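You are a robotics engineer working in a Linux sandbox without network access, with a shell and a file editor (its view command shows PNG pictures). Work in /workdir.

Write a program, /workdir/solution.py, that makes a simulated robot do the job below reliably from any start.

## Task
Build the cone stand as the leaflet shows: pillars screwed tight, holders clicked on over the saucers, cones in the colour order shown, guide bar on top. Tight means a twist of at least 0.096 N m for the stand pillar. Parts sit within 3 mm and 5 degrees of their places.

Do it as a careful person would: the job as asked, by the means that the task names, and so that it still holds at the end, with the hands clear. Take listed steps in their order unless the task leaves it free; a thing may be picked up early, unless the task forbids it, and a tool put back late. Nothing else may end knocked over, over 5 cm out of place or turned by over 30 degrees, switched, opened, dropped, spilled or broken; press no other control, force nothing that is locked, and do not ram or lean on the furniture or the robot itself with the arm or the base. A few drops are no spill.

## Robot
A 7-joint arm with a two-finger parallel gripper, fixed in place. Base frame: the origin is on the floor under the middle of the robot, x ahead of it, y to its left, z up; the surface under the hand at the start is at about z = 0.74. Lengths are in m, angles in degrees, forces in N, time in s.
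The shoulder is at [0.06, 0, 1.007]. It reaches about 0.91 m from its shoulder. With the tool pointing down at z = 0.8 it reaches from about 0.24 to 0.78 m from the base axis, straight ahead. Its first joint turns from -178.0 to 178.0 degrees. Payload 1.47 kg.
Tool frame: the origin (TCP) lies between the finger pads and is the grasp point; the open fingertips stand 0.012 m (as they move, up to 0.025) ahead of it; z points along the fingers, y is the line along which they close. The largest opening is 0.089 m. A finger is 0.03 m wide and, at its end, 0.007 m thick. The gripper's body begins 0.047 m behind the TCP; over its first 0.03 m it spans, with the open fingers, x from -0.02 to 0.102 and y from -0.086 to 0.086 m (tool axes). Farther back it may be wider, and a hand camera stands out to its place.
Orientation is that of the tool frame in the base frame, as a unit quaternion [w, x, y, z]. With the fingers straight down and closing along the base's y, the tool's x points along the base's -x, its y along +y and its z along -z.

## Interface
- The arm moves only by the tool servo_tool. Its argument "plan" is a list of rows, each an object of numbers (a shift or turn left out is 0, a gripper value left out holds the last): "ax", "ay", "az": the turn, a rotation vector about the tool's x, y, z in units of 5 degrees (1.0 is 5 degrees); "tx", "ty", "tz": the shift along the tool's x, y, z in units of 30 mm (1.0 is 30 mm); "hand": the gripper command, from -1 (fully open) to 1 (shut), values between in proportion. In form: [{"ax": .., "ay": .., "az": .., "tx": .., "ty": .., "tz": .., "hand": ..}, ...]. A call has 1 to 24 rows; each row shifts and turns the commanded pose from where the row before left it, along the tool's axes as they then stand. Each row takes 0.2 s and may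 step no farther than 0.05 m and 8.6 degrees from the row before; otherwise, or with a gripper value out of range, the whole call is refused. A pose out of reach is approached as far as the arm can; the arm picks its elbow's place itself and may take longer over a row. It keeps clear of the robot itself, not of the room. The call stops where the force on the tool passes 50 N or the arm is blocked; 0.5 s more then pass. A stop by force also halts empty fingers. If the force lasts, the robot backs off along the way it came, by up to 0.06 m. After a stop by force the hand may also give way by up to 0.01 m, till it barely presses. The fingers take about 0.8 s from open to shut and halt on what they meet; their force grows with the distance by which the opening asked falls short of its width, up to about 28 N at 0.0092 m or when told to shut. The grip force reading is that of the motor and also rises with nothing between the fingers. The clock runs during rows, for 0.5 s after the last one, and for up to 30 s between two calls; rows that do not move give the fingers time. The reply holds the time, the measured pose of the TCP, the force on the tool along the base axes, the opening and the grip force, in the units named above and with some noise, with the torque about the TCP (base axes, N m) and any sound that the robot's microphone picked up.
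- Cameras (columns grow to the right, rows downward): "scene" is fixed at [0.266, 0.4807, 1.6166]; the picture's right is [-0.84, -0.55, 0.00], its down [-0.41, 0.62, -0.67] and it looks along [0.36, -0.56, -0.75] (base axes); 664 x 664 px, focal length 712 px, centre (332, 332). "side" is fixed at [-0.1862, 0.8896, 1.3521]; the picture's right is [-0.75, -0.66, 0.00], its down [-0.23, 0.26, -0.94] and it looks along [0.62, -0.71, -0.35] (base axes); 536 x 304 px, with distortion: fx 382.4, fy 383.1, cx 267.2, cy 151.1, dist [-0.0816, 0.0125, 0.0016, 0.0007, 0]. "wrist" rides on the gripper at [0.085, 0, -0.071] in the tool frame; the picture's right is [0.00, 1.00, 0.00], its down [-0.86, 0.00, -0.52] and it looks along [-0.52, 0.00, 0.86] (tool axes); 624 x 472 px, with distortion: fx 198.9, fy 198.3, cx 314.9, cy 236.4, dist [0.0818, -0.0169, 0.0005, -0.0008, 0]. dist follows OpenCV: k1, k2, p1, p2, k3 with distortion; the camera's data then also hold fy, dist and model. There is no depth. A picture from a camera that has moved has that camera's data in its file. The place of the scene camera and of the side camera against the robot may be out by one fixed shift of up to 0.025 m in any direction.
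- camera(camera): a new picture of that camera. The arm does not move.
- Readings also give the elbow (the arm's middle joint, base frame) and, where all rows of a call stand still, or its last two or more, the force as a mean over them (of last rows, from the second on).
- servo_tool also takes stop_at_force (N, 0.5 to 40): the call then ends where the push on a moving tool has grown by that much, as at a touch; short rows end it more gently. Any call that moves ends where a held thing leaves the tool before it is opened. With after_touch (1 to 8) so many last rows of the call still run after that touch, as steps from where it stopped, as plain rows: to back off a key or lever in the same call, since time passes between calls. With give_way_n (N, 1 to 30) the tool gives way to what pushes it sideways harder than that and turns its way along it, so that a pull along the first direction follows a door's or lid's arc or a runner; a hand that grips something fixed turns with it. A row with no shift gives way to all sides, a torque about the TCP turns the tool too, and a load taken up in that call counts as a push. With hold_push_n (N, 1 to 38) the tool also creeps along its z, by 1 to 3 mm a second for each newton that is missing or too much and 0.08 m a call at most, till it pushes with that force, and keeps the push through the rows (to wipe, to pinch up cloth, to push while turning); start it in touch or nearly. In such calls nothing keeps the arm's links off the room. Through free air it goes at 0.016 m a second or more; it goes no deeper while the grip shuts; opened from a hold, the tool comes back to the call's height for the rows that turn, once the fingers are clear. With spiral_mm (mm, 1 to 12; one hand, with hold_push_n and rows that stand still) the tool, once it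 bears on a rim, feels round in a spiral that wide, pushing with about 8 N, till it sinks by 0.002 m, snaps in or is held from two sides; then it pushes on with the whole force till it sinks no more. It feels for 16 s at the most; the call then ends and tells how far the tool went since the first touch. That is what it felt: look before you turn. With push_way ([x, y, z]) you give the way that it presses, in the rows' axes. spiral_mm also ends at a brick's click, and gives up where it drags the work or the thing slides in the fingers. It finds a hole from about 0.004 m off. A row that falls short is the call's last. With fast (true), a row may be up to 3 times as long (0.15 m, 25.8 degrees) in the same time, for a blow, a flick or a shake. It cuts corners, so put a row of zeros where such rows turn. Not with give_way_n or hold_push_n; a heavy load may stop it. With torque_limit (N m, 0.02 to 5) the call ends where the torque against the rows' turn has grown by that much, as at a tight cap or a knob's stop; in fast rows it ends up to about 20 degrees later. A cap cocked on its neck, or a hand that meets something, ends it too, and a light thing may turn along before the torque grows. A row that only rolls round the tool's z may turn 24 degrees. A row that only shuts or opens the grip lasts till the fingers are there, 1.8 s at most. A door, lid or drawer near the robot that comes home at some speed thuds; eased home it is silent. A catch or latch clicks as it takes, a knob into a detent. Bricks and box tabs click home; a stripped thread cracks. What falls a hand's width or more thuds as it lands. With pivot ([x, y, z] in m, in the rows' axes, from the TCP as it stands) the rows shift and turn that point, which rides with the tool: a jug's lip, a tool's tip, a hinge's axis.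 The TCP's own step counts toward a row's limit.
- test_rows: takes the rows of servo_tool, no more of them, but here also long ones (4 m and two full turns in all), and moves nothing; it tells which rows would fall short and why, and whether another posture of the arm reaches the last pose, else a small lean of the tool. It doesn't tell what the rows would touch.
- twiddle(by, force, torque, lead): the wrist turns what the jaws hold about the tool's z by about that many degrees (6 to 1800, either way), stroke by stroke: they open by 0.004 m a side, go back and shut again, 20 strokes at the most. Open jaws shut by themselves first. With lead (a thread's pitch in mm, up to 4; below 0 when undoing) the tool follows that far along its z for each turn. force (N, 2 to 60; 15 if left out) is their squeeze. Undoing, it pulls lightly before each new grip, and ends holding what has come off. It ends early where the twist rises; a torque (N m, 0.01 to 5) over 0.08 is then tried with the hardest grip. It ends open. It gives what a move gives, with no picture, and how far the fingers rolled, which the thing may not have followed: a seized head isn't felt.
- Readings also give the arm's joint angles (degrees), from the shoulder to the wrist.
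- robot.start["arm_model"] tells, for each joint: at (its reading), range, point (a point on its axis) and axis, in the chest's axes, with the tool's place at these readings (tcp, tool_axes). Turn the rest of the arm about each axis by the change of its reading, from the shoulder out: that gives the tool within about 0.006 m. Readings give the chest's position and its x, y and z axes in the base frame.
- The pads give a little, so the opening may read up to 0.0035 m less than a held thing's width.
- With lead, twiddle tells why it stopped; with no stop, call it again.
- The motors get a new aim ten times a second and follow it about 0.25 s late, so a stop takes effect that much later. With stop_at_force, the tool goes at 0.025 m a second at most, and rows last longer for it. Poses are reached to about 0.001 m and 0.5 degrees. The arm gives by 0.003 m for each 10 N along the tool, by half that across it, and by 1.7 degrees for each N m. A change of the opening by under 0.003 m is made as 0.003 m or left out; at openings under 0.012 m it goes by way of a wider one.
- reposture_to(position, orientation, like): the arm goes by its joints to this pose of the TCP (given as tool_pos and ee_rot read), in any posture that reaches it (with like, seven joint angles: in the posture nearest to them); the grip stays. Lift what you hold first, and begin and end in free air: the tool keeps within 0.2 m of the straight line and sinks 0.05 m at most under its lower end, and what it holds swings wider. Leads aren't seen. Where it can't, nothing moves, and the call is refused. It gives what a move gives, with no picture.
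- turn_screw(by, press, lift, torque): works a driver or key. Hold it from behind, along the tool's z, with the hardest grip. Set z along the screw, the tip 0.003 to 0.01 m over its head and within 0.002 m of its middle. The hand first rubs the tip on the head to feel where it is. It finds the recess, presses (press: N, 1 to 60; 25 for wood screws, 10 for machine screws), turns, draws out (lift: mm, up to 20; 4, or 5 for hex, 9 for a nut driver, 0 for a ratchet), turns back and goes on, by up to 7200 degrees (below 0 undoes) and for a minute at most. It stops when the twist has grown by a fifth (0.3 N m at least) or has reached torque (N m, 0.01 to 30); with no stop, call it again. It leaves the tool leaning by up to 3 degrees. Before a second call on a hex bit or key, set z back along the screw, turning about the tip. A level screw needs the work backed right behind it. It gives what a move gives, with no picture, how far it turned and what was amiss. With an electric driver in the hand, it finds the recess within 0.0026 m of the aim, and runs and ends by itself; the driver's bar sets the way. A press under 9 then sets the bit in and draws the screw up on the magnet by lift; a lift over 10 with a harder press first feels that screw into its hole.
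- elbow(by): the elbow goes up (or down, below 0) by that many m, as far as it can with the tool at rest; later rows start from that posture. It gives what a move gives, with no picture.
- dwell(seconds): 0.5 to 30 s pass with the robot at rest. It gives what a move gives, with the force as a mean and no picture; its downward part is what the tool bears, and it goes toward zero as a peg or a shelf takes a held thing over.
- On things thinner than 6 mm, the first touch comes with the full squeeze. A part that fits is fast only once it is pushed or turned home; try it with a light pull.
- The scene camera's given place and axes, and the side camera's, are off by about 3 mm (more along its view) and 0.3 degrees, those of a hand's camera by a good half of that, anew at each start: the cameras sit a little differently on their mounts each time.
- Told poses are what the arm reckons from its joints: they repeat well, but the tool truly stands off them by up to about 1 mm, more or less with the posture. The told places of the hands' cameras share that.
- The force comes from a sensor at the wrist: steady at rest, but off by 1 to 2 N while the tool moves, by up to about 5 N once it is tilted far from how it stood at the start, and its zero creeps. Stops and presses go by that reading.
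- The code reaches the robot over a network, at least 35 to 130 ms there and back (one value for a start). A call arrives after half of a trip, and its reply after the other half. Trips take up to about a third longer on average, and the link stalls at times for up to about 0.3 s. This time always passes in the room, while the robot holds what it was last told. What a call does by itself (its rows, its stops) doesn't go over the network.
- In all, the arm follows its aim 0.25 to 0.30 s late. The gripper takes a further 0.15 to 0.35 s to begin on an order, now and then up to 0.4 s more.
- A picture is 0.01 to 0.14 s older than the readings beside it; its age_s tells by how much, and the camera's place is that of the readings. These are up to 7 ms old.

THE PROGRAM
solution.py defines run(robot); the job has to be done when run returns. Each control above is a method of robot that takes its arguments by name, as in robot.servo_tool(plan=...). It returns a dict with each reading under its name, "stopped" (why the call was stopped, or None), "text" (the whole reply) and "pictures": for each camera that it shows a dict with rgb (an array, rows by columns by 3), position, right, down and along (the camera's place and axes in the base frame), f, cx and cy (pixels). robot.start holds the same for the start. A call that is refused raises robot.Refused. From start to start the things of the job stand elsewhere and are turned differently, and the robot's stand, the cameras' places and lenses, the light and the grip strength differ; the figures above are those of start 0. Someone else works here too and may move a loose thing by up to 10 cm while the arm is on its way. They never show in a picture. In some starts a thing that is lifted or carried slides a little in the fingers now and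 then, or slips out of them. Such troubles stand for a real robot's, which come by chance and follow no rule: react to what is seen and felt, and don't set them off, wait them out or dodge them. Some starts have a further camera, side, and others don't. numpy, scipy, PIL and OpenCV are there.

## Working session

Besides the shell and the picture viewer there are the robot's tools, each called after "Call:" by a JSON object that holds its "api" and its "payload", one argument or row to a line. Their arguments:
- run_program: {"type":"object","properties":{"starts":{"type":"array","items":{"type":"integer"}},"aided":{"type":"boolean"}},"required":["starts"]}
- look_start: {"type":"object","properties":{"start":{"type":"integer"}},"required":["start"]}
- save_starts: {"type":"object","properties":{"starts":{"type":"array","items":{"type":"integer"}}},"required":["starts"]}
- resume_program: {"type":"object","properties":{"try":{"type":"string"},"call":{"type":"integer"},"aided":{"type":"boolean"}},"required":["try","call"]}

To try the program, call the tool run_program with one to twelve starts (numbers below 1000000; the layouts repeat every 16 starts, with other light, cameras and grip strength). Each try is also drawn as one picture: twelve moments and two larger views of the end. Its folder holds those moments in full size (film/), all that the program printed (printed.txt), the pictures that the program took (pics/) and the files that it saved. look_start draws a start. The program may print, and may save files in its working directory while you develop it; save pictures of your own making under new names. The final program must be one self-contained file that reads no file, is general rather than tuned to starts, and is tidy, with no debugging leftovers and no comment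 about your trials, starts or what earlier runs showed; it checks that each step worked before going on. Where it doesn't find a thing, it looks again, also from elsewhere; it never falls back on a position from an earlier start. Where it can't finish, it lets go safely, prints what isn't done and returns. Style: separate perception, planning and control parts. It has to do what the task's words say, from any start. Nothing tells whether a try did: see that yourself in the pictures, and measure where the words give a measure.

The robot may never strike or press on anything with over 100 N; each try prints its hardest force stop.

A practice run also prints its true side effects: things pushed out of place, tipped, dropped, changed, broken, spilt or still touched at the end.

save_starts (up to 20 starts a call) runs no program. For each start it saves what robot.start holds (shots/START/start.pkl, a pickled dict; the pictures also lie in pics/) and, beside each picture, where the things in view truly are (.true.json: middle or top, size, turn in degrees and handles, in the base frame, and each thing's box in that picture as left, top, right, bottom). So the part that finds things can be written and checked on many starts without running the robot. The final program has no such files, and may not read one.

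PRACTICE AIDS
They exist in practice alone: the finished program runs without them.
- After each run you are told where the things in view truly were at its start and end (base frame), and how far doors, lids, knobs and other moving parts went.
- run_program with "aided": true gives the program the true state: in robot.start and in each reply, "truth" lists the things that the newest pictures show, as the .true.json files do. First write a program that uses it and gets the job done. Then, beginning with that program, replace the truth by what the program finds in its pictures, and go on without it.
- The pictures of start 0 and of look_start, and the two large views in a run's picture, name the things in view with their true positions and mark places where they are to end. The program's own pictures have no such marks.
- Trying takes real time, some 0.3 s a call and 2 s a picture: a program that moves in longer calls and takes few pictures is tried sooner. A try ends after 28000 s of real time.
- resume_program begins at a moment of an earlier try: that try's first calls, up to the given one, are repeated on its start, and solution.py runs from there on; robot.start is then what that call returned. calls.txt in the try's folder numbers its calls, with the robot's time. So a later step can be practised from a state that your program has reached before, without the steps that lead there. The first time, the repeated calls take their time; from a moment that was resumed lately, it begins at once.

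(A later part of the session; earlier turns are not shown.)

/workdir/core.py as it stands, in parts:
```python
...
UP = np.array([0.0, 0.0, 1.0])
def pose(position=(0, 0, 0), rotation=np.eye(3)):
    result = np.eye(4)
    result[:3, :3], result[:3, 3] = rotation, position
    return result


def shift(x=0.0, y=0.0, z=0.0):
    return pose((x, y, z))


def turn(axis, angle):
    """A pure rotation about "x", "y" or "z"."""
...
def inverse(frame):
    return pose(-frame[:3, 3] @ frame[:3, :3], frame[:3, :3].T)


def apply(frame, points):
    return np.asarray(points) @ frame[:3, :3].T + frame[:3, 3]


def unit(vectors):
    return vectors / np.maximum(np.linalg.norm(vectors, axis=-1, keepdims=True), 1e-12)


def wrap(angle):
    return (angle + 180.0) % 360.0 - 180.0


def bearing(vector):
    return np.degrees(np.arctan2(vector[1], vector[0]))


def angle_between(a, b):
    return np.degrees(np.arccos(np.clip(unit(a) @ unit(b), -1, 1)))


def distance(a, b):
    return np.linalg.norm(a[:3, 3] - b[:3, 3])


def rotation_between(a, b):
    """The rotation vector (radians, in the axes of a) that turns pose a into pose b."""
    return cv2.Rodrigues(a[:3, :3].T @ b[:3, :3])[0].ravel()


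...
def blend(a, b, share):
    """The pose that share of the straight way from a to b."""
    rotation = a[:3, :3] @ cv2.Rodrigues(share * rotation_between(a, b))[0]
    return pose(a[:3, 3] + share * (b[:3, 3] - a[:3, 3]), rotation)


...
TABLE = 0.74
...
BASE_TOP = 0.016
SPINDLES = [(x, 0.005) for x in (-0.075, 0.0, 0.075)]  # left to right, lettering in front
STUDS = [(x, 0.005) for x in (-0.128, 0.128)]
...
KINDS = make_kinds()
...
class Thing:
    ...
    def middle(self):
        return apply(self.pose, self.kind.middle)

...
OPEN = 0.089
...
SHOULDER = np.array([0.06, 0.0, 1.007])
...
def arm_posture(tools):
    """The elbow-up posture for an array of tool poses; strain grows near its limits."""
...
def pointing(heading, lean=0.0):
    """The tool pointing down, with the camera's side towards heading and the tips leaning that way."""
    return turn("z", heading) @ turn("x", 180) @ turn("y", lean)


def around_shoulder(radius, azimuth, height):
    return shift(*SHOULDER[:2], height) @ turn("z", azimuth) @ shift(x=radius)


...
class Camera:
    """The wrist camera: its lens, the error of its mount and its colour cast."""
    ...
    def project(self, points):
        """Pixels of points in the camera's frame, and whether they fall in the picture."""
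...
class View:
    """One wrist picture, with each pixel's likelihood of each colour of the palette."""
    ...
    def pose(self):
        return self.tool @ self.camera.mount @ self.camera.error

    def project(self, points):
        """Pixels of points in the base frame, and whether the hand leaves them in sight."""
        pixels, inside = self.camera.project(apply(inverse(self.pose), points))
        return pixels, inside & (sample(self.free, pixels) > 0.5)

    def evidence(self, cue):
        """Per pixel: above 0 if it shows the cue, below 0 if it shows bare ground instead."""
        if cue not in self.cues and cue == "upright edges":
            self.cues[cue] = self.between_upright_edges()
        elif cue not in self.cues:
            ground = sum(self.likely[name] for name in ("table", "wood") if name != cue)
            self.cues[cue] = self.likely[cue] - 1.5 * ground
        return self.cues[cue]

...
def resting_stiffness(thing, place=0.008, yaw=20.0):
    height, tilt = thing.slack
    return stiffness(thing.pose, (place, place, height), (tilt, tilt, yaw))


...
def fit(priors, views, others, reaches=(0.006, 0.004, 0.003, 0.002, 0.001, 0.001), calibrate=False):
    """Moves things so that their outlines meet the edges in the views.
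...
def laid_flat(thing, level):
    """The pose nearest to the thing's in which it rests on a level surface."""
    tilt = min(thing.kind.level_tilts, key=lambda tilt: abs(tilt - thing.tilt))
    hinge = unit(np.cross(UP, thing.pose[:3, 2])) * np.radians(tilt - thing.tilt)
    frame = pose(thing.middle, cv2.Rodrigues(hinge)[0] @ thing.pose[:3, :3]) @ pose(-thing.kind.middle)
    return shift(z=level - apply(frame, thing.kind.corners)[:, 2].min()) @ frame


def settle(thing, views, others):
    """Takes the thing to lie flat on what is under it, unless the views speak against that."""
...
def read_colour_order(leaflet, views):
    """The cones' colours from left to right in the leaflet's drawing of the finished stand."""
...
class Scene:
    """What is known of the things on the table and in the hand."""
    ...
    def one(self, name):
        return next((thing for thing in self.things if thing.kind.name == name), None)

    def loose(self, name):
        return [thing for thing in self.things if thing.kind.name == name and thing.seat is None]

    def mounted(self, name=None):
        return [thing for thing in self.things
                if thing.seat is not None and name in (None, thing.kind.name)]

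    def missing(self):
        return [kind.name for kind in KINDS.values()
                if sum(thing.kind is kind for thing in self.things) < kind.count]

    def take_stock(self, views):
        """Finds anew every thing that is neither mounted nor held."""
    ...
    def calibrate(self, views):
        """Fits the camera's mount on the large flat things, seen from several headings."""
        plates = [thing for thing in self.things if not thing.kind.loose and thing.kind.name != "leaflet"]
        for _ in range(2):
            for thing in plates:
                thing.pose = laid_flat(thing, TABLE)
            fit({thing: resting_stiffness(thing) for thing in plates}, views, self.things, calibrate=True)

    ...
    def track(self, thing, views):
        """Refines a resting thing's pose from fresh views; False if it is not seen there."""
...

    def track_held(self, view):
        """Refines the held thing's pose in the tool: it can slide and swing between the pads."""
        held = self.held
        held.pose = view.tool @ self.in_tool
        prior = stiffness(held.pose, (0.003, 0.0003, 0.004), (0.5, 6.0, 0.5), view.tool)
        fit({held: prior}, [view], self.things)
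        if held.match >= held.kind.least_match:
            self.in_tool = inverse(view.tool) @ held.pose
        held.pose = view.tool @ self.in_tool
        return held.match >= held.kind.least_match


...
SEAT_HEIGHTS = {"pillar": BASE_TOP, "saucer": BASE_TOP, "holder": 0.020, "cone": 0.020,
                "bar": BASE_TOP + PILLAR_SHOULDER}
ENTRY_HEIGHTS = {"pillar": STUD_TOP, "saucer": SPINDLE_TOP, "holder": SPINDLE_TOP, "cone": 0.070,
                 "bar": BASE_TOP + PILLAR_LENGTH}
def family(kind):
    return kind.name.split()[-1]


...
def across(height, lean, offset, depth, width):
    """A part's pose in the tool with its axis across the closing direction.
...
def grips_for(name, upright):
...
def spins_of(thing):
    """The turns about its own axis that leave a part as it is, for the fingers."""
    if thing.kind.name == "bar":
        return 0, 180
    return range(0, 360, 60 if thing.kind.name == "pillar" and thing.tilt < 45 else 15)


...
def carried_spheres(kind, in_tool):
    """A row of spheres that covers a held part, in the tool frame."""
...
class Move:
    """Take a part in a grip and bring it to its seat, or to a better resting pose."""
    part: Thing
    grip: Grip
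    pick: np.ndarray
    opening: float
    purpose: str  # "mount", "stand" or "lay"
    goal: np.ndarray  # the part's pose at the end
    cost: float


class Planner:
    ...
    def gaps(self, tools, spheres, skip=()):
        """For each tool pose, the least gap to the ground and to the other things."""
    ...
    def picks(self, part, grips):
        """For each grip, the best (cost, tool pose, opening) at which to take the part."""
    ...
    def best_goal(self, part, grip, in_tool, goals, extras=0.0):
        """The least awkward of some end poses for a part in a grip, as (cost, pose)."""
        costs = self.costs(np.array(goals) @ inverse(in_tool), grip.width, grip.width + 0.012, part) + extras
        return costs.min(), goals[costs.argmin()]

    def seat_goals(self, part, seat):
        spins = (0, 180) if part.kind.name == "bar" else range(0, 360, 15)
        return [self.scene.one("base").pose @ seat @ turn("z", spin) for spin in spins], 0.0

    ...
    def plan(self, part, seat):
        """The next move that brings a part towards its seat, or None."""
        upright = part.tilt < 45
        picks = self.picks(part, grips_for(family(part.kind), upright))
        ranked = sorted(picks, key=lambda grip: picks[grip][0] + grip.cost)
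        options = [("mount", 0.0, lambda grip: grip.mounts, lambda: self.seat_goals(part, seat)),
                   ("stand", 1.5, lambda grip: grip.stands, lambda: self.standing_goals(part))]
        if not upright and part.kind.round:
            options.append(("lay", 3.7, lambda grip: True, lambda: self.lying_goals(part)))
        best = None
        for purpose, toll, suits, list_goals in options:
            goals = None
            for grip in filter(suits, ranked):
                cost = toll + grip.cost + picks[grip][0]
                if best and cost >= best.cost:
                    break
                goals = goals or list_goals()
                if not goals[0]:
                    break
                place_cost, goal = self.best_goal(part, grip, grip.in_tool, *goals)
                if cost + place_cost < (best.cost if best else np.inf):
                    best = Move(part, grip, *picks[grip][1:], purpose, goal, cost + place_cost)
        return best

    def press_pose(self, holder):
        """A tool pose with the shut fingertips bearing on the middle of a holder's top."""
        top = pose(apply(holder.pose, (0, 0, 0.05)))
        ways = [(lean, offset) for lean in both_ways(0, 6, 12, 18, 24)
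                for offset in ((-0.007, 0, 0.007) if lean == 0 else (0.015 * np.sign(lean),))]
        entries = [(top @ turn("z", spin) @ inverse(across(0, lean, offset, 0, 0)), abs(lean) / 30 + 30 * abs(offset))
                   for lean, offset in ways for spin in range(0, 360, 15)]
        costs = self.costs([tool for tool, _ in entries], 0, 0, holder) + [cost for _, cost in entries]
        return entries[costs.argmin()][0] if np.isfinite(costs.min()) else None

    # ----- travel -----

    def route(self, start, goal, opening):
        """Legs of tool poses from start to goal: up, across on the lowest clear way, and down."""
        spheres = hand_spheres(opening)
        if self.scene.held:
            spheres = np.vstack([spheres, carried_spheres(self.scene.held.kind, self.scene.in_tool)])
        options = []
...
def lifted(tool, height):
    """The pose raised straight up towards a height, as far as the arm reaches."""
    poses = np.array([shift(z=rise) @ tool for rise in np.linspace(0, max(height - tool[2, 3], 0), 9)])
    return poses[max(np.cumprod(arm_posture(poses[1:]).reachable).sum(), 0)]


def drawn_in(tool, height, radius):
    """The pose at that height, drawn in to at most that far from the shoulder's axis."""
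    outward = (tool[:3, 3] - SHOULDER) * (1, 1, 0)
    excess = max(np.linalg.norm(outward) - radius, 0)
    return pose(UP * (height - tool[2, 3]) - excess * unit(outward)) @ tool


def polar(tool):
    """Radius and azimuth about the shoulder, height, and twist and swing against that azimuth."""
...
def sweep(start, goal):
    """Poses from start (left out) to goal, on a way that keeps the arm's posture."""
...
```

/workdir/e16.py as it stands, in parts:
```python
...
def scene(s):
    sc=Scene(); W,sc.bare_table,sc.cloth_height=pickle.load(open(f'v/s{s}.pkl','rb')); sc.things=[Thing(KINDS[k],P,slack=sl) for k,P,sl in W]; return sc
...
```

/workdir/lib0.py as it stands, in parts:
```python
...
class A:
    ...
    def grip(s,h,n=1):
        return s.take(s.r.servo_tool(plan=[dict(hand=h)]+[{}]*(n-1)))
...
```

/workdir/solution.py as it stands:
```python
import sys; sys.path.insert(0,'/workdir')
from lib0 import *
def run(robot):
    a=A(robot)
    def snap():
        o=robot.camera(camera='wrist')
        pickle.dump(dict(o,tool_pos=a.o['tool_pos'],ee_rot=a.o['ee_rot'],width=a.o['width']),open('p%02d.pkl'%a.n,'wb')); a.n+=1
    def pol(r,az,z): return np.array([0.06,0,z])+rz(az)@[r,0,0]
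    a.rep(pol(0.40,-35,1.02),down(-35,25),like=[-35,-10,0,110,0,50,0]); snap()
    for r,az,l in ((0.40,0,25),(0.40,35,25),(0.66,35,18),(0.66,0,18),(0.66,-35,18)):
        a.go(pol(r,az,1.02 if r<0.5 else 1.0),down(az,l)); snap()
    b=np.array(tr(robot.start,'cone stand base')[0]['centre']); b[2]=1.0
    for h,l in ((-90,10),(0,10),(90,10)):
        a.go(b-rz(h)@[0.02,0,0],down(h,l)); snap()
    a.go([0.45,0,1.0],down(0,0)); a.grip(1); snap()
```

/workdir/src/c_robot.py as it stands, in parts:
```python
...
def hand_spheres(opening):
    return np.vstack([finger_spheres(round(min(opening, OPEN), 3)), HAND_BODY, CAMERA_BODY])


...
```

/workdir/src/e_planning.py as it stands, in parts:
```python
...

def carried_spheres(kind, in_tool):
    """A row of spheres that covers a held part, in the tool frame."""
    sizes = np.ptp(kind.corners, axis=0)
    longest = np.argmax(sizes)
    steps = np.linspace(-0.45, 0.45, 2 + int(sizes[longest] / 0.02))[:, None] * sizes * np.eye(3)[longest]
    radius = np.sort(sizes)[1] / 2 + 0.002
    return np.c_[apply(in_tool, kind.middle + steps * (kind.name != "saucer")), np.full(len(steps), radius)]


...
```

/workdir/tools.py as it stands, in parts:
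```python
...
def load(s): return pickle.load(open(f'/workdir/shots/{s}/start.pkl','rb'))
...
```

```bash
cd /workdir; cat > src/f_control.py <<'E'
# ======================================================================================
# Control
# ======================================================================================

ROW_KEYS = ("tx", "ty", "tz", "ax", "ay", "az")
ROW_UNITS = np.r_[[0.030] * 3, np.radians([5.0] * 3)]
MOST_ROWS = 24


class Trouble(Exception):
    """A step did not go as planned."""


def stepwise(start, poses, stride):
    """The poses, with more put in between so that no row is longer than stride or turns too far."""
    steps = []
    for goal in poses:
        angle = np.degrees(np.linalg.norm(rotation_between(start, goal)))
        count = int(np.ceil(max(distance(start, goal) / stride, angle / 8.0, 1e-6)))
        steps += [blend(start, goal, (k + 1) / count) for k in range(count)]
        start = goal
    return steps


def row_between(a, b):
    step = np.r_[apply(inverse(a), b[:3, 3]), rotation_between(a, b)] / ROW_UNITS
    return dict(zip(ROW_KEYS, map(float, step)))


class Arm:
    """Moves the tool and the fingers, and takes the wrist camera's pictures."""

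    def __init__(self, robot):
        self.robot = robot
        self.note(robot.start)
        self.camera = Camera(robot.start["pictures"]["wrist"], self.tool)

    def note(self, reply):
        w, x, y, z = reply["ee_rot"]
        self.tool = pose(reply["tool_pos"], Rotation.from_quat((x, y, z, w)).as_matrix())
        self.opening, self.joints = reply["width"], reply["joint angles"]
        self.text, self.stopped = reply.get("text", ""), reply.get("stopped")
        return self.stopped

    def servo(self, rows, **options):
        return self.note(self.robot.servo_tool(plan=rows, **options))

    def view(self):
        picture = self.robot.camera(camera="wrist")["pictures"]["wrist"]
        return View(self.camera, picture, self.tool[:3, 3], self.opening)

    def reposture(self, tool):
        """Goes to a pose in free air with the elbow up."""
        x, y, z, w = map(float, Rotation.from_matrix(tool[:3, :3]).as_quat())
        like = [float(bearing(tool[:3, 3] - SHOULDER)), -10, 0, 110, 0, 50, 0]
        self.note(self.robot.reposture_to(position=tool[:3, 3].tolist(), orientation=[w, x, y, z],
                                          like=like))

    def raise_elbow(self):
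        if abs(self.joints[2]) > 20:
            self.note(self.robot.elbow(by=0.2))

    def follow(self, poses, stride=0.04, **options):
        """Moves through the poses; returns why it was stopped, or None."""
        while poses:
            poses = stepwise(self.tool, poses, stride)
            chunk, poses = poses[:MOST_ROWS], poses[MOST_ROWS:]
            if self.servo(list(map(row_between, [self.tool] + chunk, chunk)), **options):
                break
        return self.stopped

    def move(self, poses, stride=0.04):
        if self.follow(poses, stride):
            raise Trouble("a move was stopped: " + self.stopped)

    def align(self, goal):
        """Moves to a pose nearby and corrects what is left over."""
        for _ in range(4):
            if distance(self.tool, goal) < 0.0005 and np.abs(rotation_between(self.tool, goal)).max() < 0.004:
                break
            self.move([goal], 0.015)

    def lower(self, goal, force=4.0):
        """Goes gently to a pose, but no farther than a touch; returns the height still left."""
        self.follow([goal], 0.003, stop_at_force=force)
        return self.tool[2, 3] - goal[2, 3]

    def rise(self, height):
        """Goes straight up by that much, or as far as the arm reaches."""
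        self.move([lifted(self.tool, self.tool[2, 3] + height)], 0.012)

    def open_to(self, opening):
        self.servo([{"hand": float(np.clip(1 - 2 * opening / OPEN, -1, 1))}])
        self.servo([{}])

    def shut(self):
        self.open_to(0.0)

    def push(self, force, rows=4, **options):
        """Pushes straight down with a steady force."""
        down = [float(value) for value in -self.tool[2, :3]]
        self.servo([{}] * rows, hold_push_n=force, push_way=down, **options)

    def twiddle(self, angle, **options):
        self.note(self.robot.twiddle(by=angle, **options))
E
cat > src/g_job.py <<'E'
# ======================================================================================
# The job
# ======================================================================================

SURVEY = ([around_shoulder(0.40, azimuth, 1.02) @ pointing(0, 25) for azimuth in (-35, 0, 35)]
          + [around_shoulder(0.66, azimuth, 1.0) @ pointing(0, 18) for azimuth in (35, 0, -35)])
TIGHT_TORQUE, THREAD_PITCH = 0.13, 1.25
MOST_TROUBLES = 14


class Builder:
    def __init__(self, robot):
        self.arm, self.scene = Arm(robot), Scene()
        self.planner = Planner(self.scene)
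        self.colours, self.troubles = None, 0

    # ----- looking and travelling -----

    def look(self):
        view = self.arm.view()
        if self.scene.held:
            self.scene.track_held(view)
            view.leave_out(self.scene.held)
        return view

    def travel(self, goal):
        legs = self.planner.route(self.arm.tool, goal, self.arm.opening)
        if legs is None:
            raise Trouble("no clear way")
        self.arm.move([tool for leg in legs for tool in leg + leg[-1:]])
        self.arm.raise_elbow()

    def first_survey(self):
        self.arm.reposture(SURVEY[0])
        views = [self.look()]
        for tool in SURVEY[1:]:
            self.arm.move(sweep(self.arm.tool, tool))
            views.append(self.look())
        self.scene.take_stock(views)
        base = self.scene.one("base")
        for heading in (-90, 0, 90):
            self.travel(shift(*base.middle[:2], 1.0) @ pointing(heading, 10) @ shift(x=-0.02))
            views.append(self.look())
        self.scene.calibrate(views)
        self.scene.take_stock(views)
        self.colours = read_colour_order(self.scene.one("leaflet"), views)

    def survey(self):
        views = []
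        for tool in SURVEY:
            self.travel(tool)
            views.append(self.look())
        self.scene.take_stock(views)

    # ----- handling one part -----

    def pick(self, move):
        part, arm = move.part, self.arm
        arm.open_to(move.opening)
        views, tool = [], move.pick
        for height in (0.11, 0.04):
            hover = lifted(tool, tool[2, 3] + height)
            if views:
                arm.align(hover)
            else:
                self.travel(hover)
            views.append(self.look())
            if not self.scene.refine(part, views):
                raise Trouble(f"the {part.kind.name} is not where it was")
            tool = self.planner.adjusted_pick(move)
        arm.align(shift(z=arm.tool[2, 3] - tool[2, 3]) @ tool)
        if arm.lower(tool) > 0.003:
            raise Trouble(f"the hand met something on its way to the {part.kind.name}")
        arm.shut()
        if abs(arm.opening - move.grip.width) > 0.005:
            raise Trouble(f"the fingers did not get the {part.kind.name}")
        self.scene.grasp(part, arm.tool)
        arm.rise(0.04)
        self.look()

    def release(self, width):
        self.arm.open_to(width + 0.012)
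        self.scene.release(self.arm.tool)

    def set_down(self, move):
        part, arm = move.part, self.arm
        self.travel(shift(z=0.025) @ move.goal @ inverse(self.scene.in_tool))
        self.look()
        tool = move.goal @ inverse(self.scene.in_tool)
        arm.align(shift(z=0.015) @ tool)
        arm.lower(shift(z=-0.008) @ tool, 3.0)
        self.release(move.grip.width + 0.006)
        part.pose = laid_flat(part, TABLE)
        arm.rise(0.06)

    def hover_over_seat(self, move, seat):
        """Brings the held part right over its seat; returns the tool's pose with it seated."""
        base, arm = self.scene.one("base"), self.arm
        on_base = inverse(move.base) @ move.goal
        rise = ENTRY_HEIGHTS[family(move.part.kind)] - seat[2, 3]
        tool = base.pose @ on_base @ inverse(self.scene.in_tool)
        self.travel(lifted(tool, tool[2, 3] + rise + 0.04))
        views = []
        for _ in range(2):
            views.append(self.look())
            if not self.scene.track(base, views):
                raise Trouble("the base is not where it was")
            tool = base.pose @ on_base @ inverse(self.scene.in_tool)
            arm.align(shift(z=rise + 0.008) @ tool)
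        return tool

    def mount(self, move, seat):
        part, arm = move.part, self.arm
        name = family(part.kind)
        tool = self.hover_over_seat(move, seat)
        rise = ENTRY_HEIGHTS[name] - seat[2, 3]
        left = arm.lower(shift(z=-0.003) @ tool) - 0.003
        if left > rise - 0.0025:
            arm.push(8.0, spiral_mm=4)
            arm.push(1.0)
            left = arm.lower(shift(z=-0.003) @ tool) - 0.003
        if left > {"pillar": 0.007, "holder": 0.036}.get(name, 0.003):
            raise Trouble(f"the {part.kind.name} did not go on")
        if name == "pillar":
            self.screw_tight(move, seat)
        else:
            self.release(move.grip.width)
        if name == "holder":
            self.click_home(part, seat)
        arm.rise(0.07)
        part.seat = inverse(move.base) @ move.goal
        self.scene.track(self.scene.one("base"), [self.look()])

    def screw_tight(self, move, seat):
        pillar, arm = move.part, self.arm
        self.release(move.grip.width + 0.01)
        pillar.pose = move.goal @ shift(z=0.0045)
        if angle_between(arm.tool[:3, 2], -UP) > 1.5 or abs(arm.joints[6]) > 60:
            arm.rise(0.07)
            tool = self.planner.screwing_pose(pillar)
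            self.travel(lifted(tool, tool[2, 3] + 0.06))
            self.scene.track(self.scene.one("base"), [self.look()])
            pillar.pose = self.scene.one("base").pose @ seat @ shift(z=0.0045)
            tool = self.planner.screwing_pose(pillar)
            arm.align(shift(z=arm.tool[2, 3] - tool[2, 3]) @ tool)
            arm.lower(tool)
        for _ in range(4):
            arm.twiddle(1800, force=15, torque=TIGHT_TORQUE, lead=THREAD_PITCH)
            if "rose to the torque" in arm.text:
                return
        raise Trouble("the pillar does not get tight")

    def click_home(self, holder, seat):
        arm = self.arm
        holder.pose = self.scene.one("base").pose @ seat @ shift(z=0.029)
        arm.rise(0.04)
        arm.shut()
        tool = self.planner.press_pose(Thing(holder.kind, self.scene.one("base").pose @ seat), holder)
        self.travel(shift(z=0.045) @ tool)
        arm.align(shift(z=0.04) @ tool)
        arm.lower(tool)
        for _ in range(3):
            arm.push(38.0, 12, give_way_n=1.0)
            if "snap" in arm.text:
                break
        arm.push(1.0, 8, give_way_n=1.0)

    # ----- the steps -----

    def steps(self):
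        """The leaflet's steps, each a list of (kind of part, its seat in the frame of the base)."""
        steps = [[("pillar", at) for at in STUDS], [("saucer", at) for at in SPINDLES],
                 [("holder", at) for at in SPINDLES],
                 [(colour + " cone", at) for colour, at in zip(self.colours, SPINDLES)],
                 [("bar", SPINDLES[1])]]
        return [[(name, shift(*at, SEAT_HEIGHTS[family(KINDS[name])])) for name, at in step]
                for step in steps]

    def is_filled(self, name, seat):
        return any(distance(thing.seat, seat) < 0.01 for thing in self.scene.mounted(name))

    def advance(self, seats):
        """Makes the easiest move towards filling one of the seats."""
        first = {name: seat for name, seat in seats[::-1]}
        options = [(move, seat) for name, seat in first.items() for part in self.scene.loose(name)
                   for move in [self.planner.plan(part, seat)] if move]
        if not options:
            raise Trouble("no part for this step is found within reach")
        move, seat = min(options, key=lambda option: option[0].cost)
        self.pick(move)
        if move.purpose == "mount":
            self.mount(move, seat)
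        else:
            self.set_down(move)

    def build(self):
        self.first_survey()
        for step in self.steps():
            while seats := [(name, seat) for name, seat in step if not self.is_filled(name, seat)]:
                self.advance(seats)
        self.travel(SURVEY[1])


def run(robot):
    Builder(robot).build()
E
python - <<'E'
p='/workdir/src/e_planning.py'; s=open(p).read()
s=s.replace("""    goal: np.ndarray  # the part's pose at the end
    cost: float
""","""    goal: np.ndarray  # the part's pose at the end
    base: np.ndarray  # the pose of the base when this was planned
    cost: float
""")
s=s.replace("""best = Move(part, grip, *picks[grip][1:], purpose, goal, cost + place_cost)
        return best
""","""best = Move(part, grip, *picks[grip][1:], purpose, goal,
                                self.scene.one("base").pose, cost + place_cost)
        return best

    def adjusted_pick(self, move):
        \"\"\"The move's pick, carried over to the part's pose as it is now known.\"\"\"
        part, planned = move.part, move.pick @ move.grip.in_tool
        if part.kind.round:
            swing = np.cross(planned[:3, 2], part.pose[:3, 2])
            frame = pose(part.pose[:3, 3], cv2.Rodrigues(swing)[0] @ planned[:3, :3])
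        else:
            frame = min((part.pose @ turn("z", spin) for spin in spins_of(part)),
                        key=lambda frame: np.linalg.norm(rotation_between(planned, frame)))
        return frame @ inverse(move.grip.in_tool)

    def screwing_pose(self, pillar):
        \"\"\"The tool straight over a pillar, with the last joint in the middle of its range.\"\"\"
        top = pose(pillar.pose[:3, 3]) @ turn("z", bearing(pillar.middle - SHOULDER) + 180)
        return top @ inverse(across(0.145, 0, 0, 0.025, 0.017))
""")
s=s.replace("""    def press_pose(self, holder):""","""    def press_pose(self, holder, skip):""").replace("0, 0, holder) + [cost","0, 0, skip) + [cost")
open(p,'w').write(s)
p='/workdir/src/d_perception.py'; s=open(p).read()
s=s.replace('''    def evidence(self, cue):''','''    def leave_out(self, thing):
        """Marks the pixels that a thing covers as blocked."""
        self.free = self.free.copy()
        for solid in thing.kind.solids:
            points = apply(inverse(self.pose) @ thing.pose, np.vstack([solid.corners, solid.edge_points]))
            pixels, inside = self.camera.project(points)
            if inside.any():
                hull = cv2.convexHull(np.int32(pixels[inside].round()))
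                cv2.fillConvexPoly(self.free, hull, 0.0)
                cv2.polylines(self.free, [hull], True, 0.0, 9)

    def evidence(self, cue):''')
s=s.replace('''    def track_held(self, view):''','''    def refine(self, part, views):
        """Fits a loose part anew, free to tilt, from close views; False if it is not seen there."""
        others = [thing for thing in self.things if thing is not part]
        trial = Thing(part.kind, part.pose, slack=part.kind.rests[0].slack if part.kind.round else part.slack)
        fit({trial: resting_stiffness(trial, 0.005, 10.0)}, views, others)
        if trial.match < part.kind.least_match:
            return False
        settle(trial, views, others)
        part.pose, part.match, part.slack = trial.pose, trial.match, trial.slack
        return True

    def grasp(self, part, tool):
        """Notes a part as held; the pads have centred it and squared it up between them."""
        frame = inverse(tool) @ part.pose @ pose(part.kind.middle)
        way = frame[:3, 0 if part.kind.name == "bar" else 2]
        if abs(way[1]) < 0.7:
            swing = np.cross(way, unit(way * (1, 0, 1)))
        else:
            swing = np.cross(way, (0, np.sign(way[1]), 0))
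        centred = pose(frame[:3, 3] * (1, 0, 1), cv2.Rodrigues(swing)[0] @ frame[:3, :3])
        self.held, self.in_tool = part, centred @ pose(-part.kind.middle)

    def release(self, tool):
        self.held.pose = tool @ self.in_tool
        self.held = None

    def track_held(self, view):''')
open(p,'w').write(s)
E
cat > dev.py <<'E'
# ---------------- development logging (not part of the final program) ----------------
import pickle as _pk, time as _time, traceback as _tb, os as _os
_LOG = open('log.txt', 'w', buffering=1); _ST = dict(n=0, truth=[], calls=0, clock=0, t0=_time.time())
def L(*a): print('%4d %6.1f' % (_ST['calls'], _ST['clock']), *a, file=_LOG)
_NM = {'leaflet': 'leaflet', 'pillar board': 'pillar parts', 'cone board': 'cone parts', 'base': 'stand base', 'pillar': 'stand pillar', 'bar': 'bar', 'saucer': 'saucer', 'holder': 'holder'}
def _err(t):
    c = [x for x in _ST['truth'] if _NM.get(t.kind.name, 'overlocker') in x['name']]
    if not c: return '%s m%.2f at %s tilt %.0f' % (t.kind.name, t.match, t.middle.round(3), t.tilt)
    b = min(c, key=lambda x: np.linalg.norm(x['centre'] - t.middle))
    y = ' yaw %.1f' % (wrap(2 * (bearing(t.pose[:, 0]) - b['yaw'])) / 2) if t.kind.name in ('base', 'bar') else ''
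    return '%s m%.2f err %s tilt %.0f/%s%s' % (t.kind.name, t.match, ((t.middle - b['centre']) * 1000).round(1), t.tilt, b['tilt'], y)
class _Robot:
    def __init__(s, r): s.r = r; s.start = r.start; s.Refused = r.Refused
    def __getattr__(s, name):
        def call(**k):
            o = getattr(s.r, name)(**k); _ST['calls'] += 1; _ST['clock'] = o.get('clock', _ST['clock'])
            if name == 'camera':
                _ST['truth'] = o.get('truth', []); _ST['pic'] = o['pictures']['wrist']
            else:
                extra = [l for l in o['text'].split('\n') if not l.startswith(('clock', 'tool_pos', 'ee_rot', 'force', 'mean', 'wrist', 'width', 'grasp', 'joint', 'elbow', 'chest', 'truth'))]
                if extra or name != 'servo_tool' or set(k) - {'plan'} or 'hand' in k['plan'][0]:
                    L('    ', name, {a: b for a, b in k.items() if a not in ('plan', 'push_way', 'position', 'orientation', 'like')}, o.get('tool_pos'), 'F', o.get('force'), 'w', o.get('width'), 'J3,7', o['joint angles'][2], o['joint angles'][6], ' | '.join(extra)[:330])
            return o
        return call
def _wrap(cls, name, before=None, after=None):
    f = getattr(cls, name)
    def g(s, *a, **k):
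        if before: before(s, *a)
        r = f(s, *a, **k)
        if after: after(s, r, *a)
        return r
    setattr(cls, name, g)
def _state(sc): return dict(things=[(t.kind.name, t.pose, t.slack, t.seat, t is sc.held) for t in sc.things], in_tool=sc.in_tool)
def _looked(s, v):
    B = _ST['B']; _ST['n'] += 1
    _pk.dump(dict(pic=_ST['pic'], tcp=s.tool[:3, 3], tool=s.tool, opening=s.opening, truth=_ST['truth'], error=s.camera.error, mount=s.camera.mount, table=s.camera.table_colour, **_state(B.scene)), open('v%03d.pkl' % _ST['n'], 'wb'))
    _pk.dump(dict(error=s.camera.error, mount=s.camera.mount, table=s.camera.table_colour, colours=B.colours, bare=B.scene.bare_table, cloth=np.float32(B.scene.cloth_height), **_state(B.scene)), open('s%04d.pkl' % _ST['calls'], 'wb')) if False else None
_wrap(Arm, 'view', after=_looked)
_wrap(Scene, 'track', after=lambda s, r, t, v: L('  v%d track' % _ST['n'], r, _err(t)))
_wrap(Scene, 'refine', after=lambda s, r, t, v: L('  v%d refine' % _ST['n'], r, _err(t)))
def _pre(s, v): _ST['pre'] = _err(Thing(s.held.kind, v.tool @ s.in_tool))
_wrap(Scene, 'track_held', before=_pre, after=lambda s, r, v: L('  v%d held' % _ST['n'], r, _err(s.held), '<-', _ST['pre'].split('err')[-1]))
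_wrap(Scene, 'take_stock', after=lambda s, r, v: L('STOCK missing', s.missing(), ' '.join('%s%.2f' % (t.kind.name[:3], t.match) for t in s.things)))
def _mv(s, m): L('PICK', m.part.kind.name, m.part.middle.round(3), m.purpose, 'cost %.1f lean %.0f->%.0f w %.3f' % (m.cost, angle_between(m.pick[:3, 2], -UP), angle_between((m.goal @ inverse(m.grip.in_tool))[:3, 2], -UP), m.grip.width))
_wrap(Builder, 'pick', before=_mv)
_wrap(Arm, 'lower', after=lambda s, r, g, *a: L('   lowered, left %.1f mm, xy off %s' % (r * 1000, ((s.tool - g)[:2, 3] * 1000).round(1))))
def _ckpt(s, *a):
    sc = s.scene; c = s.arm.camera
    _pk.dump(dict(error=c.error, mount=c.mount, table=c.table_colour, colours=s.colours, bare=sc.bare_table, cloth=np.float32(sc.cloth_height), **_state(sc)), open('c%04d.pkl' % _ST['calls'], 'wb')); L('CHECKPOINT')
_wrap(Builder, 'advance', before=_ckpt)
def _ti(s, *a): Exception.__init__(s, *a); L('TROUBLE', *a); print('%d TROUBLE' % _ST['calls'], str(a[0])[:90])
Trouble.__init__ = _ti
def _restore(B, f):
    d = _pk.load(open(f, 'rb')); c = B.arm.camera; c.error, c.mount, c.table_colour = d['error'], d['mount'], d['table']
    B.colours = d['colours']; B.scene.bare_table, B.scene.cloth_height = d['bare'], d['cloth']
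    B.scene.things = [Thing(KINDS[k], P, slack=sl, seat=se) for k, P, sl, se, h in d['things']]
    B.first_survey = lambda: None
def run(robot):
    robot = _Robot(robot)
    if RESUME:
        _ST['calls'] = int(RESUME[-8:-4])
        if 'wrist' not in robot.start.get('pictures', {}): robot.start = dict(robot.start, pictures=robot.r.camera(camera='wrist')['pictures']); _ST['calls'] += 1
    B = _ST['B'] = Builder(robot)
    if RESUME: _restore(B, RESUME)
    try: B.build()
    except Exception: _tb.print_exc(file=_LOG); print(_tb.format_exc()[-500:])
    L('END real %.0f s cpu %.0f' % (_time.time() - _ST['t0'], _time.process_time())); print('end', _ST['calls'], _ST['clock'])
E
cat > build.py <<'E'
import glob,sys
parts=[open(f).read().rstrip('\n') for f in sorted(glob.glob('/workdir/src/*.py'))]
txt='\n\n\n'.join(parts)+'\n'
open('/workdir/core.py','w').write(txt)
if len(sys.argv)>1:
    if sys.argv[1]=='final': open('/workdir/solution.py','w').write(txt)
    else:
        res=sys.argv[2] if len(sys.argv)>2 else None
        open('/workdir/solution.py','w').write(txt+'\n\nRESUME = %r\n'%(res and '/workdir/'+res)+open('/workdir/'+sys.argv[1]).read())
E
python build.py dev.py; python -c "
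import core; from core import *
p=Planner(Scene()); t=p.screwing_pose(Thing(KINDS['pillar'],shift(.6,.1,.76))); print(t.round(3),arm_posture(t[None]).last_joint)"; head -5 runs/015_start3/calls.txt | cut -c1-200
```

```text
[[ 0.983  0.182  0.     0.6  ]
 [ 0.182 -0.983  0.     0.1  ]
 [ 0.     0.    -1.     0.905]
 [ 0.     0.     0.     1.   ]] [1.74930507e-14]
1 3.3 s reposture_to
2 4.9 s servo_tool
3 7.7 s servo_tool
4 8.9 s servo_tool
5 10.5 s servo_tool
```

Call:
{"api": "run_program", "payload": {
  "starts": [0],
  "aided": true
}}

```text
start 0: the program ran to its end; ended at 233 s after 81 calls; force stops 0; side effects: stand pillar1 is still touched; picture: runs/018_start0/film.png
truly, at the start (base frame, m): cone stand base middle [0.646, -0.101, 0.774], turned -96.0 degrees; cone saucer middle [0.468, 0.174, 0.754], turned -169.0 degrees; overlocker cone middle [0.711, 0.288, 0.799], turned -75.0 degrees; cone saucer middle [0.619, 0.17, 0.755], turned -109.0 degrees; overlocker cone middle [0.546, 0.261, 0.799], turned 91.0 degrees; cone saucer middle [0.712, 0.15, 0.755], turned 90.0 degrees; overlocker cone middle [0.617, 0.25, 0.799], turned 90.0 degrees; thread guide bar middle [0.617, -0.455, 0.761], turned 0.0 degrees; stand pillar middle [0.637, -0.385, 0.839], turned 90.0 degrees; stand pillar middle [0.717, -0.385, 0.839], turned 90.0 degrees; cone holder middle [0.554, -0.373, 0.764], turned -87.0 degrees; cone holder middle [0.489, -0.345, 0.764], turned -175.0 degrees; cone holder middle [0.538, -0.239, 0.755], turned 45.0 degrees; pillar parts board middle [0.617, -0.38, 0.749], turned -90.0 degrees
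truly, at the end (base frame, m): cone stand base middle [0.646, -0.1, 0.774], turned -96.0 degrees; cone saucer middle [0.468, 0.174, 0.754], turned -169.0 degrees; overlocker cone middle [0.711, 0.288, 0.799], turned -75.0 degrees; cone saucer middle [0.619, 0.17, 0.755], turned -109.0 degrees; overlocker cone middle [0.546, 0.261, 0.799], turned 91.0 degrees; cone saucer middle [0.712, 0.15, 0.755], turned 90.0 degrees; overlocker cone middle [0.617, 0.25, 0.799], turned 90.0 degrees; thread guide bar middle [0.617, -0.455, 0.761], turned 0.0 degrees; stand pillar middle [0.665, 0.026, 0.846], turned -75.0 degrees; stand pillar middle [0.717, -0.385, 0.88], turned 90.0 degrees; cone holder middle [0.554, -0.373, 0.764], turned -87.0 degrees; cone holder middle [0.489, -0.345, 0.764], turned -175.0 degrees; cone holder middle [0.538, -0.239, 0.755], turned 45.0 degrees; pillar parts board middle [0.617, -0.38, 0.749], turned -90.0 degrees; cone stand leaflet middle [0.862, -0.089, 0.873], turned -90.0 degrees
81 TROUBLE no clear way
y", line 1581, in g
    r = f(s, *a, **k)
  File "solution.py", line 1536, in advance
    self.mount(move, seat)
    ~~~~~~~~~~^^^^^^^^^^^^
  File "solution.py", line 1459, in mount
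    tool = self.hover_over_seat(move, seat)
  File "solution.py", line 1446, in hover_over_seat
    self.travel(lifted(tool, tool[2, 3] + rise + 0.04))
    ~~~~~~~~~~~^^^^^^^^^^^^^^^^^^^^^^^^^^^^^^^^^^^^^^^^
  File "solution.py", line 1373, in travel
    raise Trouble("no clear way")
<run_path>.Trouble: no clear way

end 81 232.9
```

```bash
cd /workdir; cut -c1-400 runs/018_start0/log.txt | head -60
```

```text
   1    3.7      reposture_to {} [0.3877, -0.229, 1.0194] F [0.2, -0.3, -0.1] w 0.0889 J3,7 29.0 -21.2 
  12   19.9 STOCK missing [] lea0.34 pil0.29 con0.21 bas0.40 bar0.33 sau0.33 sau0.32 sau0.21 hol0.25 hol0.22 hol0.18 red0.43 tea0.30 yel0.31 pil0.28 pil0.23
  14   31.5      elbow {'by': 0.2} [0.6446, -0.0789, 0.9954] F [0.0, -0.3, 0.0] w 0.0889 J3,7 22.0 94.4 out of reach, approached as far as the arm can: row 1
  17   36.5      elbow {'by': 0.2} [0.6249, -0.0985, 0.9972] F [0.0, -0.3, 0.1] w 0.0889 J3,7 36.4 -4.4 out of reach, approached as far as the arm can: row 1
  20   42.0      elbow {'by': 0.2} [0.644, -0.1173, 0.9969] F [0.0, -0.2, -0.1] w 0.0889 J3,7 20.5 -101.5 out of reach, approached as far as the arm can: row 1
  21   42.0 STOCK missing [] lea0.34 pil0.48 con0.23 bas0.58 bar0.42 sau0.35 sau0.35 sau0.25 hol0.35 hol0.25 hol0.24 red0.47 tea0.37 yel0.43 pil0.36 pil0.30
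  21   42.0 CHECKPOINT
  21   42.0 PICK pillar [ 0.637 -0.385  0.839] mount cost 0.0 lean 0->0 w 0.017
  22   52.2      servo_tool {} [0.644, -0.1173, 0.9965] F [-0.1, -0.6, 0.0] w 0.0371 J3,7 20.6 -101.4 
  26   61.2   v10 refine True pillar m0.43 err [-0.   0.8  0. ] tilt 0/0
  31   65.0   v11 refine True pillar m0.43 err [-0.1  0.8  0. ] tilt 0/0
  36   72.1      servo_tool {'stop_at_force': 4.0} [0.638, -0.384, 0.8939] F [-0.3, -0.3, 0.3] w 0.0371 J3,7 -9.6 22.9 
  36   72.1    lowered, left -0.1 mm, xy off [1.1 0.2]
  37   73.6      servo_tool {} [0.638, -0.3839, 0.8939] F [0.0, -0.7, 0.3] w 0.0172 J3,7 -9.6 22.9 
  40   75.9   v12 held True pillar m0.39 err [ 0.2  0.1 -0.2] tilt 0/0 <-  [ 0.3  0.3 -0.3] tilt 0/0
  43   85.7      elbow {'by': 0.2} [0.6644, 0.0262, 0.9496] F [-0.1, -0.2, -1.0] w 0.0168 J3,7 25.3 -118.5 out of reach, approached as far as the arm can: row 1
  44   85.7   v13 held True pillar m0.46 err [ 0.7  0.1 -0.1] tilt 0/0 <-  [ 0.8 -0.1 -0.2] tilt 0/0
  44   85.7   v13 track True base m0.44 err [-0.   0.8 -0.2] tilt 0/0 yaw -0.2
  46   87.2   v14 held True pillar m0.37 err [1.  0.5 0.9] tilt 0/0 <-  [1.1 0.3 0.8] tilt 0/0
  46   87.2   v14 track True base m0.42 err [ 0.1  0.6 -0.1] tilt 0/0 yaw -0.2
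  47   89.1      servo_tool {'stop_at_force': 4.0} [0.6647, 0.0263, 0.9059] F [-0.1, 0.0, 0.2] w 0.0168 J3,7 24.6 -117.7 stopped in row 6: the force on the tool changed by as much as was asked; the commanded pose now lies on the row's line, as far along as the tool got
  47   89.1    lowered, left 8.4 mm, xy off [-0.1 -0.1]
  48   90.5      servo_tool {} [0.6646, 0.0264, 0.9059] F [-0.1, -0.1, 0.1] w 0.0394 J3,7 24.5 -117.4 
  53   99.6   v15 track True base m0.38 err [ 0.7  1.1 -0.2] tilt 0/0 yaw -0.3
  58  107.9      servo_tool {'stop_at_force': 4.0} [0.6656, 0.0262, 0.9047] F [-0.1, -0.5, -0.2] w 0.0394 J3,7 5.4 1.7 
  58  107.9    lowered, left -0.6 mm, xy off [ 0.  -0.6]
  59  170.8      twiddle {'by': 1800, 'force': 15, 'torque': 0.13, 'lead': 1.25} [0.6655, 0.0265, 0.9014] F [0.0, -0.7, 0.1] w 0.0265 J3,7 -26.0 160.7 fingers rolled: 1070.0 | strokes: 7
  60  205.6      twiddle {'by': 1800, 'force': 15, 'torque': 0.13, 'lead': 1.25} [0.6646, 0.0253, 0.9] F [-0.1, -0.5, 0.0] w 0.0265 J3,7 -15.7 101.6 fingers rolled: 310.0 | strokes: 4 | stopped: the twist at the wrist rose to the torque asked for
  62  207.4   v16 track True base m0.60 err [ 0.1 -0.9 -0.2] tilt 0/0 yaw -0.1
  62  207.4 CHECKPOINT
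  62  207.4 PICK pillar [ 0.717 -0.384  0.839] mount cost 1.6 lean 20->20 w 0.017
  63  208.9      servo_tool {} [0.6639, 0.0254, 0.9703] F [-0.2, -0.3, -0.1] w 0.0371 J3,7 -16.3 102.5 
  67  217.9   v17 refine True pillar m0.34 err [-0.   0.3  0. ] tilt 0/0
  72  222.0   v18 refine True pillar m0.35 err [-0.1  0.2  0. ] tilt 0/0
  77  229.1      servo_tool {'stop_at_force': 4.0} [0.7162, -0.3854, 0.894] F [-0.5, -0.8, -0.2] w 0.0371 J3,7 -6.6 -42.1 
  77  229.1    lowered, left -0.0 mm, xy off [-0.7 -0.6]
  78  230.6      servo_tool {} [0.7162, -0.3855, 0.8942] F [-0.1, -0.7, 0.1] w 0.0168 J3,7 -6.6 -42.1 
  81  232.9   v19 held True pillar m0.37 err [-0.6  0.5 -0.5] tilt 0/0 <-  [-0.5  0.5 -0.6] tilt 0/0
  81  232.9 TROUBLE no clear way
Traceback (most recent call last):
  File "solution.py", line 1617, in run
    try: B.build()
         ~~~~~~~^^
  File "solution.py", line 1544, in build
    self.advance(seats)
    ~~~~~~~~~~~~^^^^^^^
  File "solution.py", line 1581, in g
    r = f(s, *a, **k)
  File "solution.py", line 1536, in advance
    self.mount(move, seat)
    ~~~~~~~~~~^^^^^^^^^^^^
  File "solution.py", line 1459, in mount
    tool = self.hover_over_seat(move, seat)
  File "solution.py", line 1446, in hover_over_seat
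    self.travel(lifted(tool, tool[2, 3] + rise + 0.04))
    ~~~~~~~~~~~^^^^^^^^^^^^^^^^^^^^^^^^^^^^^^^^^^^^^^^^
  File "solution.py", line 1373, in travel
    raise Trouble("no clear way")
<run_path>.Trouble: no clear way
  81  232.9 END real 196 s cpu 20
```

```bash
cd /workdir; cat >> dv.py <<'E'
def rundir(r,s=None): return sorted(glob.glob(f'/workdir/runs/{r:03d}_start{"*" if s is None else s}'))[0]
def vload(r,n,s=None):
    d=pickle.load(open(f'{rundir(r,s)}/v{n:03d}.pkl','rb')); cam=Camera(d['pic'],d['tool']); cam.mount,cam.error,cam.table_colour=d['mount'],d['error'],d['table']
    v=View(cam,d['pic'],d['tcp'],d['opening']); sc=Scene()
    for k,P,sl,se,h in d['things']:
        t=Thing(KINDS[k],P,slack=sl,seat=se); sc.things.append(t)
        if h: sc.held=t; sc.in_tool=d['in_tool']; t.pose=v.tool@sc.in_tool
    cs=sorted(glob.glob(f'{rundir(r,s)}/c0*.pkl'))
    if cs: c=pickle.load(open(cs[0],'rb')); sc.bare_table,sc.cloth_height=c['bare'],c['cloth']
    return v,sc,d
E
cat > e19.py <<'E'
from dv import *
v,sc,d=vload(18,19); pl=Planner(sc); part=sc.held
seat=shift(*STUDS[1],BASE_TOP)
g=min(grips_for('pillar',True),key=lambda g:np.abs(g.in_tool[:3,2]-sc.in_tool[:3,2]).sum())
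c,goal=pl.best_goal(part,g,sc.in_tool,*pl.seat_goals(part,seat)); tool=goal@inverse(sc.in_tool); tool=lifted(tool,tool[2,3]+.05)
print(polar(v.tool).round(2),polar(tool).round(2))
sp=np.vstack([hand_spheres(.017),carried_spheres(part.kind,sc.in_tool)])
for h in (.95,1.0,1.1,1.15):
  for inw in (1,.52):
    ends=[lifted(e,h) for e in (v.tool,tool)]; vias=[drawn_in(e,max(h,e[2,3]),inw) for e in ends]; st=[v.tool,ends[0],*vias,ends[1],tool]
    legs=[sweep(a,b) for a,b in zip(st,st[1:])]; P=np.array([st[1]]+legs[1]+legs[2]+legs[3])
    print(h,inw,[round(e[2,3],3) for e in ends],(np.minimum(*pl.gaps(P,sp))*1000).astype(int))
E
python e19.py | cut -c1-250
```

```text
[  0.76 -30.39   0.93  30.61   0.18  -0.3    0.  ] [  0.62 -21.6    0.95   0.36   0.    -0.35   0.  ]
0.95 1 [np.float64(0.95), np.float64(0.951)] [50 50 50 50 46 37 38 34]
0.95 0.52 [np.float64(0.95), np.float64(0.951)] [50 50 50 50 50 50 50 26 34 42 50 50 50 50 47 47 47 38 37 34]
1.0 1 [np.float64(0.984), np.float64(1.0)] [   50 -1000    50    50    50    50    50    50    50]
1.0 0.52 [np.float64(0.984), np.float64(1.0)] [50 50 50 50 50 50 50 50 50 50 50 50 50 50 50 50 50 50 50 50]
1.1 1 [np.float64(0.976), np.float64(1.1)] [   50 -1000 -1000 -1000 -1000 -1000 -1000 -1000    50    50    50    50
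    50]
1.1 0.52 [np.float64(0.976), np.float64(1.1)] [50 50 50 50 50 50 50 50 50 50 50 50 50 50 50 50 50 50 50 50 50]
1.15 1 [np.float64(0.988), np.float64(1.15)] [   50 -1000 -1000 -1000 -1000 -1000 -1000 -1000 -1000 -1000    50    50
    50    50]
1.15 0.52 [np.float64(0.988), np.float64(1.15)] [50 50 50 50 50 50 50 50 50 50 50 50 50 50 50 50 50 50 50 50 50 50]
```

```bash
cd /workdir; python - <<'E'
p='/workdir/src/g_job.py'; s=open(p).read()
s=s.replace("""            tool = self.planner.adjusted_pick(move)
""","""            part.pose = spun_like(part, move.pick @ move.grip.in_tool)
            tool = part.pose @ inverse(move.grip.in_tool)
""").replace("        self.arm.raise_elbow()\n","")
open(p,'w').write(s)
p='/workdir/src/e_planning.py'; s=open(p).read()
a=s.index("    def adjusted_pick"); b=s.index("    def screwing_pose")
s=s[:a]+s[b:]
s=s.replace('''def carried_spheres''','''def spun_like(part, frame):
    """The part's pose, spun about its own axis to come nearest to the given frame."""
    if part.kind.round:
        swing = np.cross(frame[:3, 2], part.pose[:3, 2])
        return pose(part.pose[:3, 3], cv2.Rodrigues(swing)[0] @ frame[:3, :3])
    return min((part.pose @ turn("z", spin) for spin in spins_of(part)),
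               key=lambda spun: np.linalg.norm(rotation_between(frame, spun)))


def carried_spheres''')
open(p,'w').write(s)
p='/workdir/src/f_control.py'; s=open(p).read()
a=s.index("    def raise_elbow"); b=s.index("    def follow")
s=s[:a]+s[b:]
open(p,'w').write(s)
p='/workdir/dev.py'; s=open(p).read()
s=s.replace("'J3,7', o['joint angles'][2], o['joint angles'][6]","'el %.0f J7 %.0f' % (1000 * np.cross(np.array(o['elbow']) - SHOULDER, unit((np.array(o['tool_pos']) - SHOULDER) * (1, 1, 0)))[2], o['joint angles'][6])")
s=s.replace("' | '.join(extra)[:330]","' | '.join(extra).replace('the force on the tool changed by as much as was asked; the commanded pose now lies on the row\\'s line, as far along as the tool got','TOUCH')[:330]")
s=s.replace("print(_tb.format_exc()[-500:])","print(_tb.format_exc()[-200:])")
open(p,'w').write(s)
E
python build.py dev.py runs/018_start0/c0062.pkl; ls runs/018_start0 | grep ^c; tail -22 runs/018_start0/calls.txt | head -5
```

```text
c0021.pkl
c0062.pkl
calls.txt
60 205.6 s twiddle
61 207.4 s servo_tool
62 207.6 s camera
63 208.9 s servo_tool
64 209.7 s servo_tool
```

Call:
{"api": "resume_program", "payload": {
  "try": "runs/018_start0",
  "call": 62,
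  "aided": true
}}

```text
start 0: the program ran to its end; ended at 757 s after 311 calls; force stops 0; side effects: none; picture: runs/019_start0/film.png
truly, at the start (base frame, m): cone stand base middle [0.646, -0.101, 0.774], turned -96.0 degrees; cone saucer middle [0.468, 0.174, 0.754], turned -169.0 degrees; overlocker cone middle [0.711, 0.288, 0.799], turned -75.0 degrees; cone saucer middle [0.619, 0.17, 0.755], turned -109.0 degrees; overlocker cone middle [0.546, 0.261, 0.799], turned 91.0 degrees; cone saucer middle [0.712, 0.15, 0.755], turned 90.0 degrees; overlocker cone middle [0.617, 0.25, 0.799], turned 90.0 degrees; thread guide bar middle [0.617, -0.455, 0.761], turned 0.0 degrees; stand pillar middle [0.637, -0.385, 0.839], turned 90.0 degrees; stand pillar middle [0.717, -0.385, 0.839], turned 90.0 degrees; cone holder middle [0.554, -0.373, 0.764], turned -87.0 degrees; cone holder middle [0.489, -0.345, 0.764], turned -175.0 degrees; cone holder middle [0.538, -0.239, 0.755], turned 45.0 degrees; pillar parts board middle [0.617, -0.38, 0.749], turned -90.0 degrees
truly, at the end (base frame, m): cone stand base middle [0.646, -0.1, 0.774], turned -96.0 degrees; cone saucer middle [0.644, -0.174, 0.765], turned -128.0 degrees; overlocker cone middle [0.711, 0.288, 0.799], turned -75.0 degrees; cone saucer middle [0.652, -0.101, 0.762], turned 154.0 degrees; overlocker cone middle [0.546, 0.261, 0.799], turned 91.0 degrees; cone saucer middle [0.658, -0.026, 0.762], turned 26.0 degrees; overlocker cone middle [0.617, 0.25, 0.799], turned 90.0 degrees; thread guide bar middle [0.617, -0.455, 0.761], turned 0.0 degrees; stand pillar middle [0.665, 0.026, 0.846], turned -75.0 degrees; stand pillar middle [0.637, -0.228, 0.846],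 turned 77.0 degrees; cone holder middle [0.651, -0.101, 0.785], turned 49.0 degrees; cone holder middle [0.659, -0.026, 0.785], turned 129.0 degrees; cone holder middle [0.468, -0.102, 0.765], turned -17.0 degrees; pillar parts board middle [0.617, -0.38, 0.749], turned -90.0 degrees; cone parts board middle [0.617, 0.2, 0.744], turned -90.0 degrees; cone stand leaflet middle [0.862, -0.089, 0.873], turned -90.0 degrees
373 TROUBLE the holder is not where it was
n.py", line 1575, in g
    r = f(s, *a, **k)
  File "solution.py", line 1406, in pick
    raise Trouble(f"the {part.kind.name} is not where it was")
<run_path>.Trouble: the holder is not where it was

end 373 757.0
```

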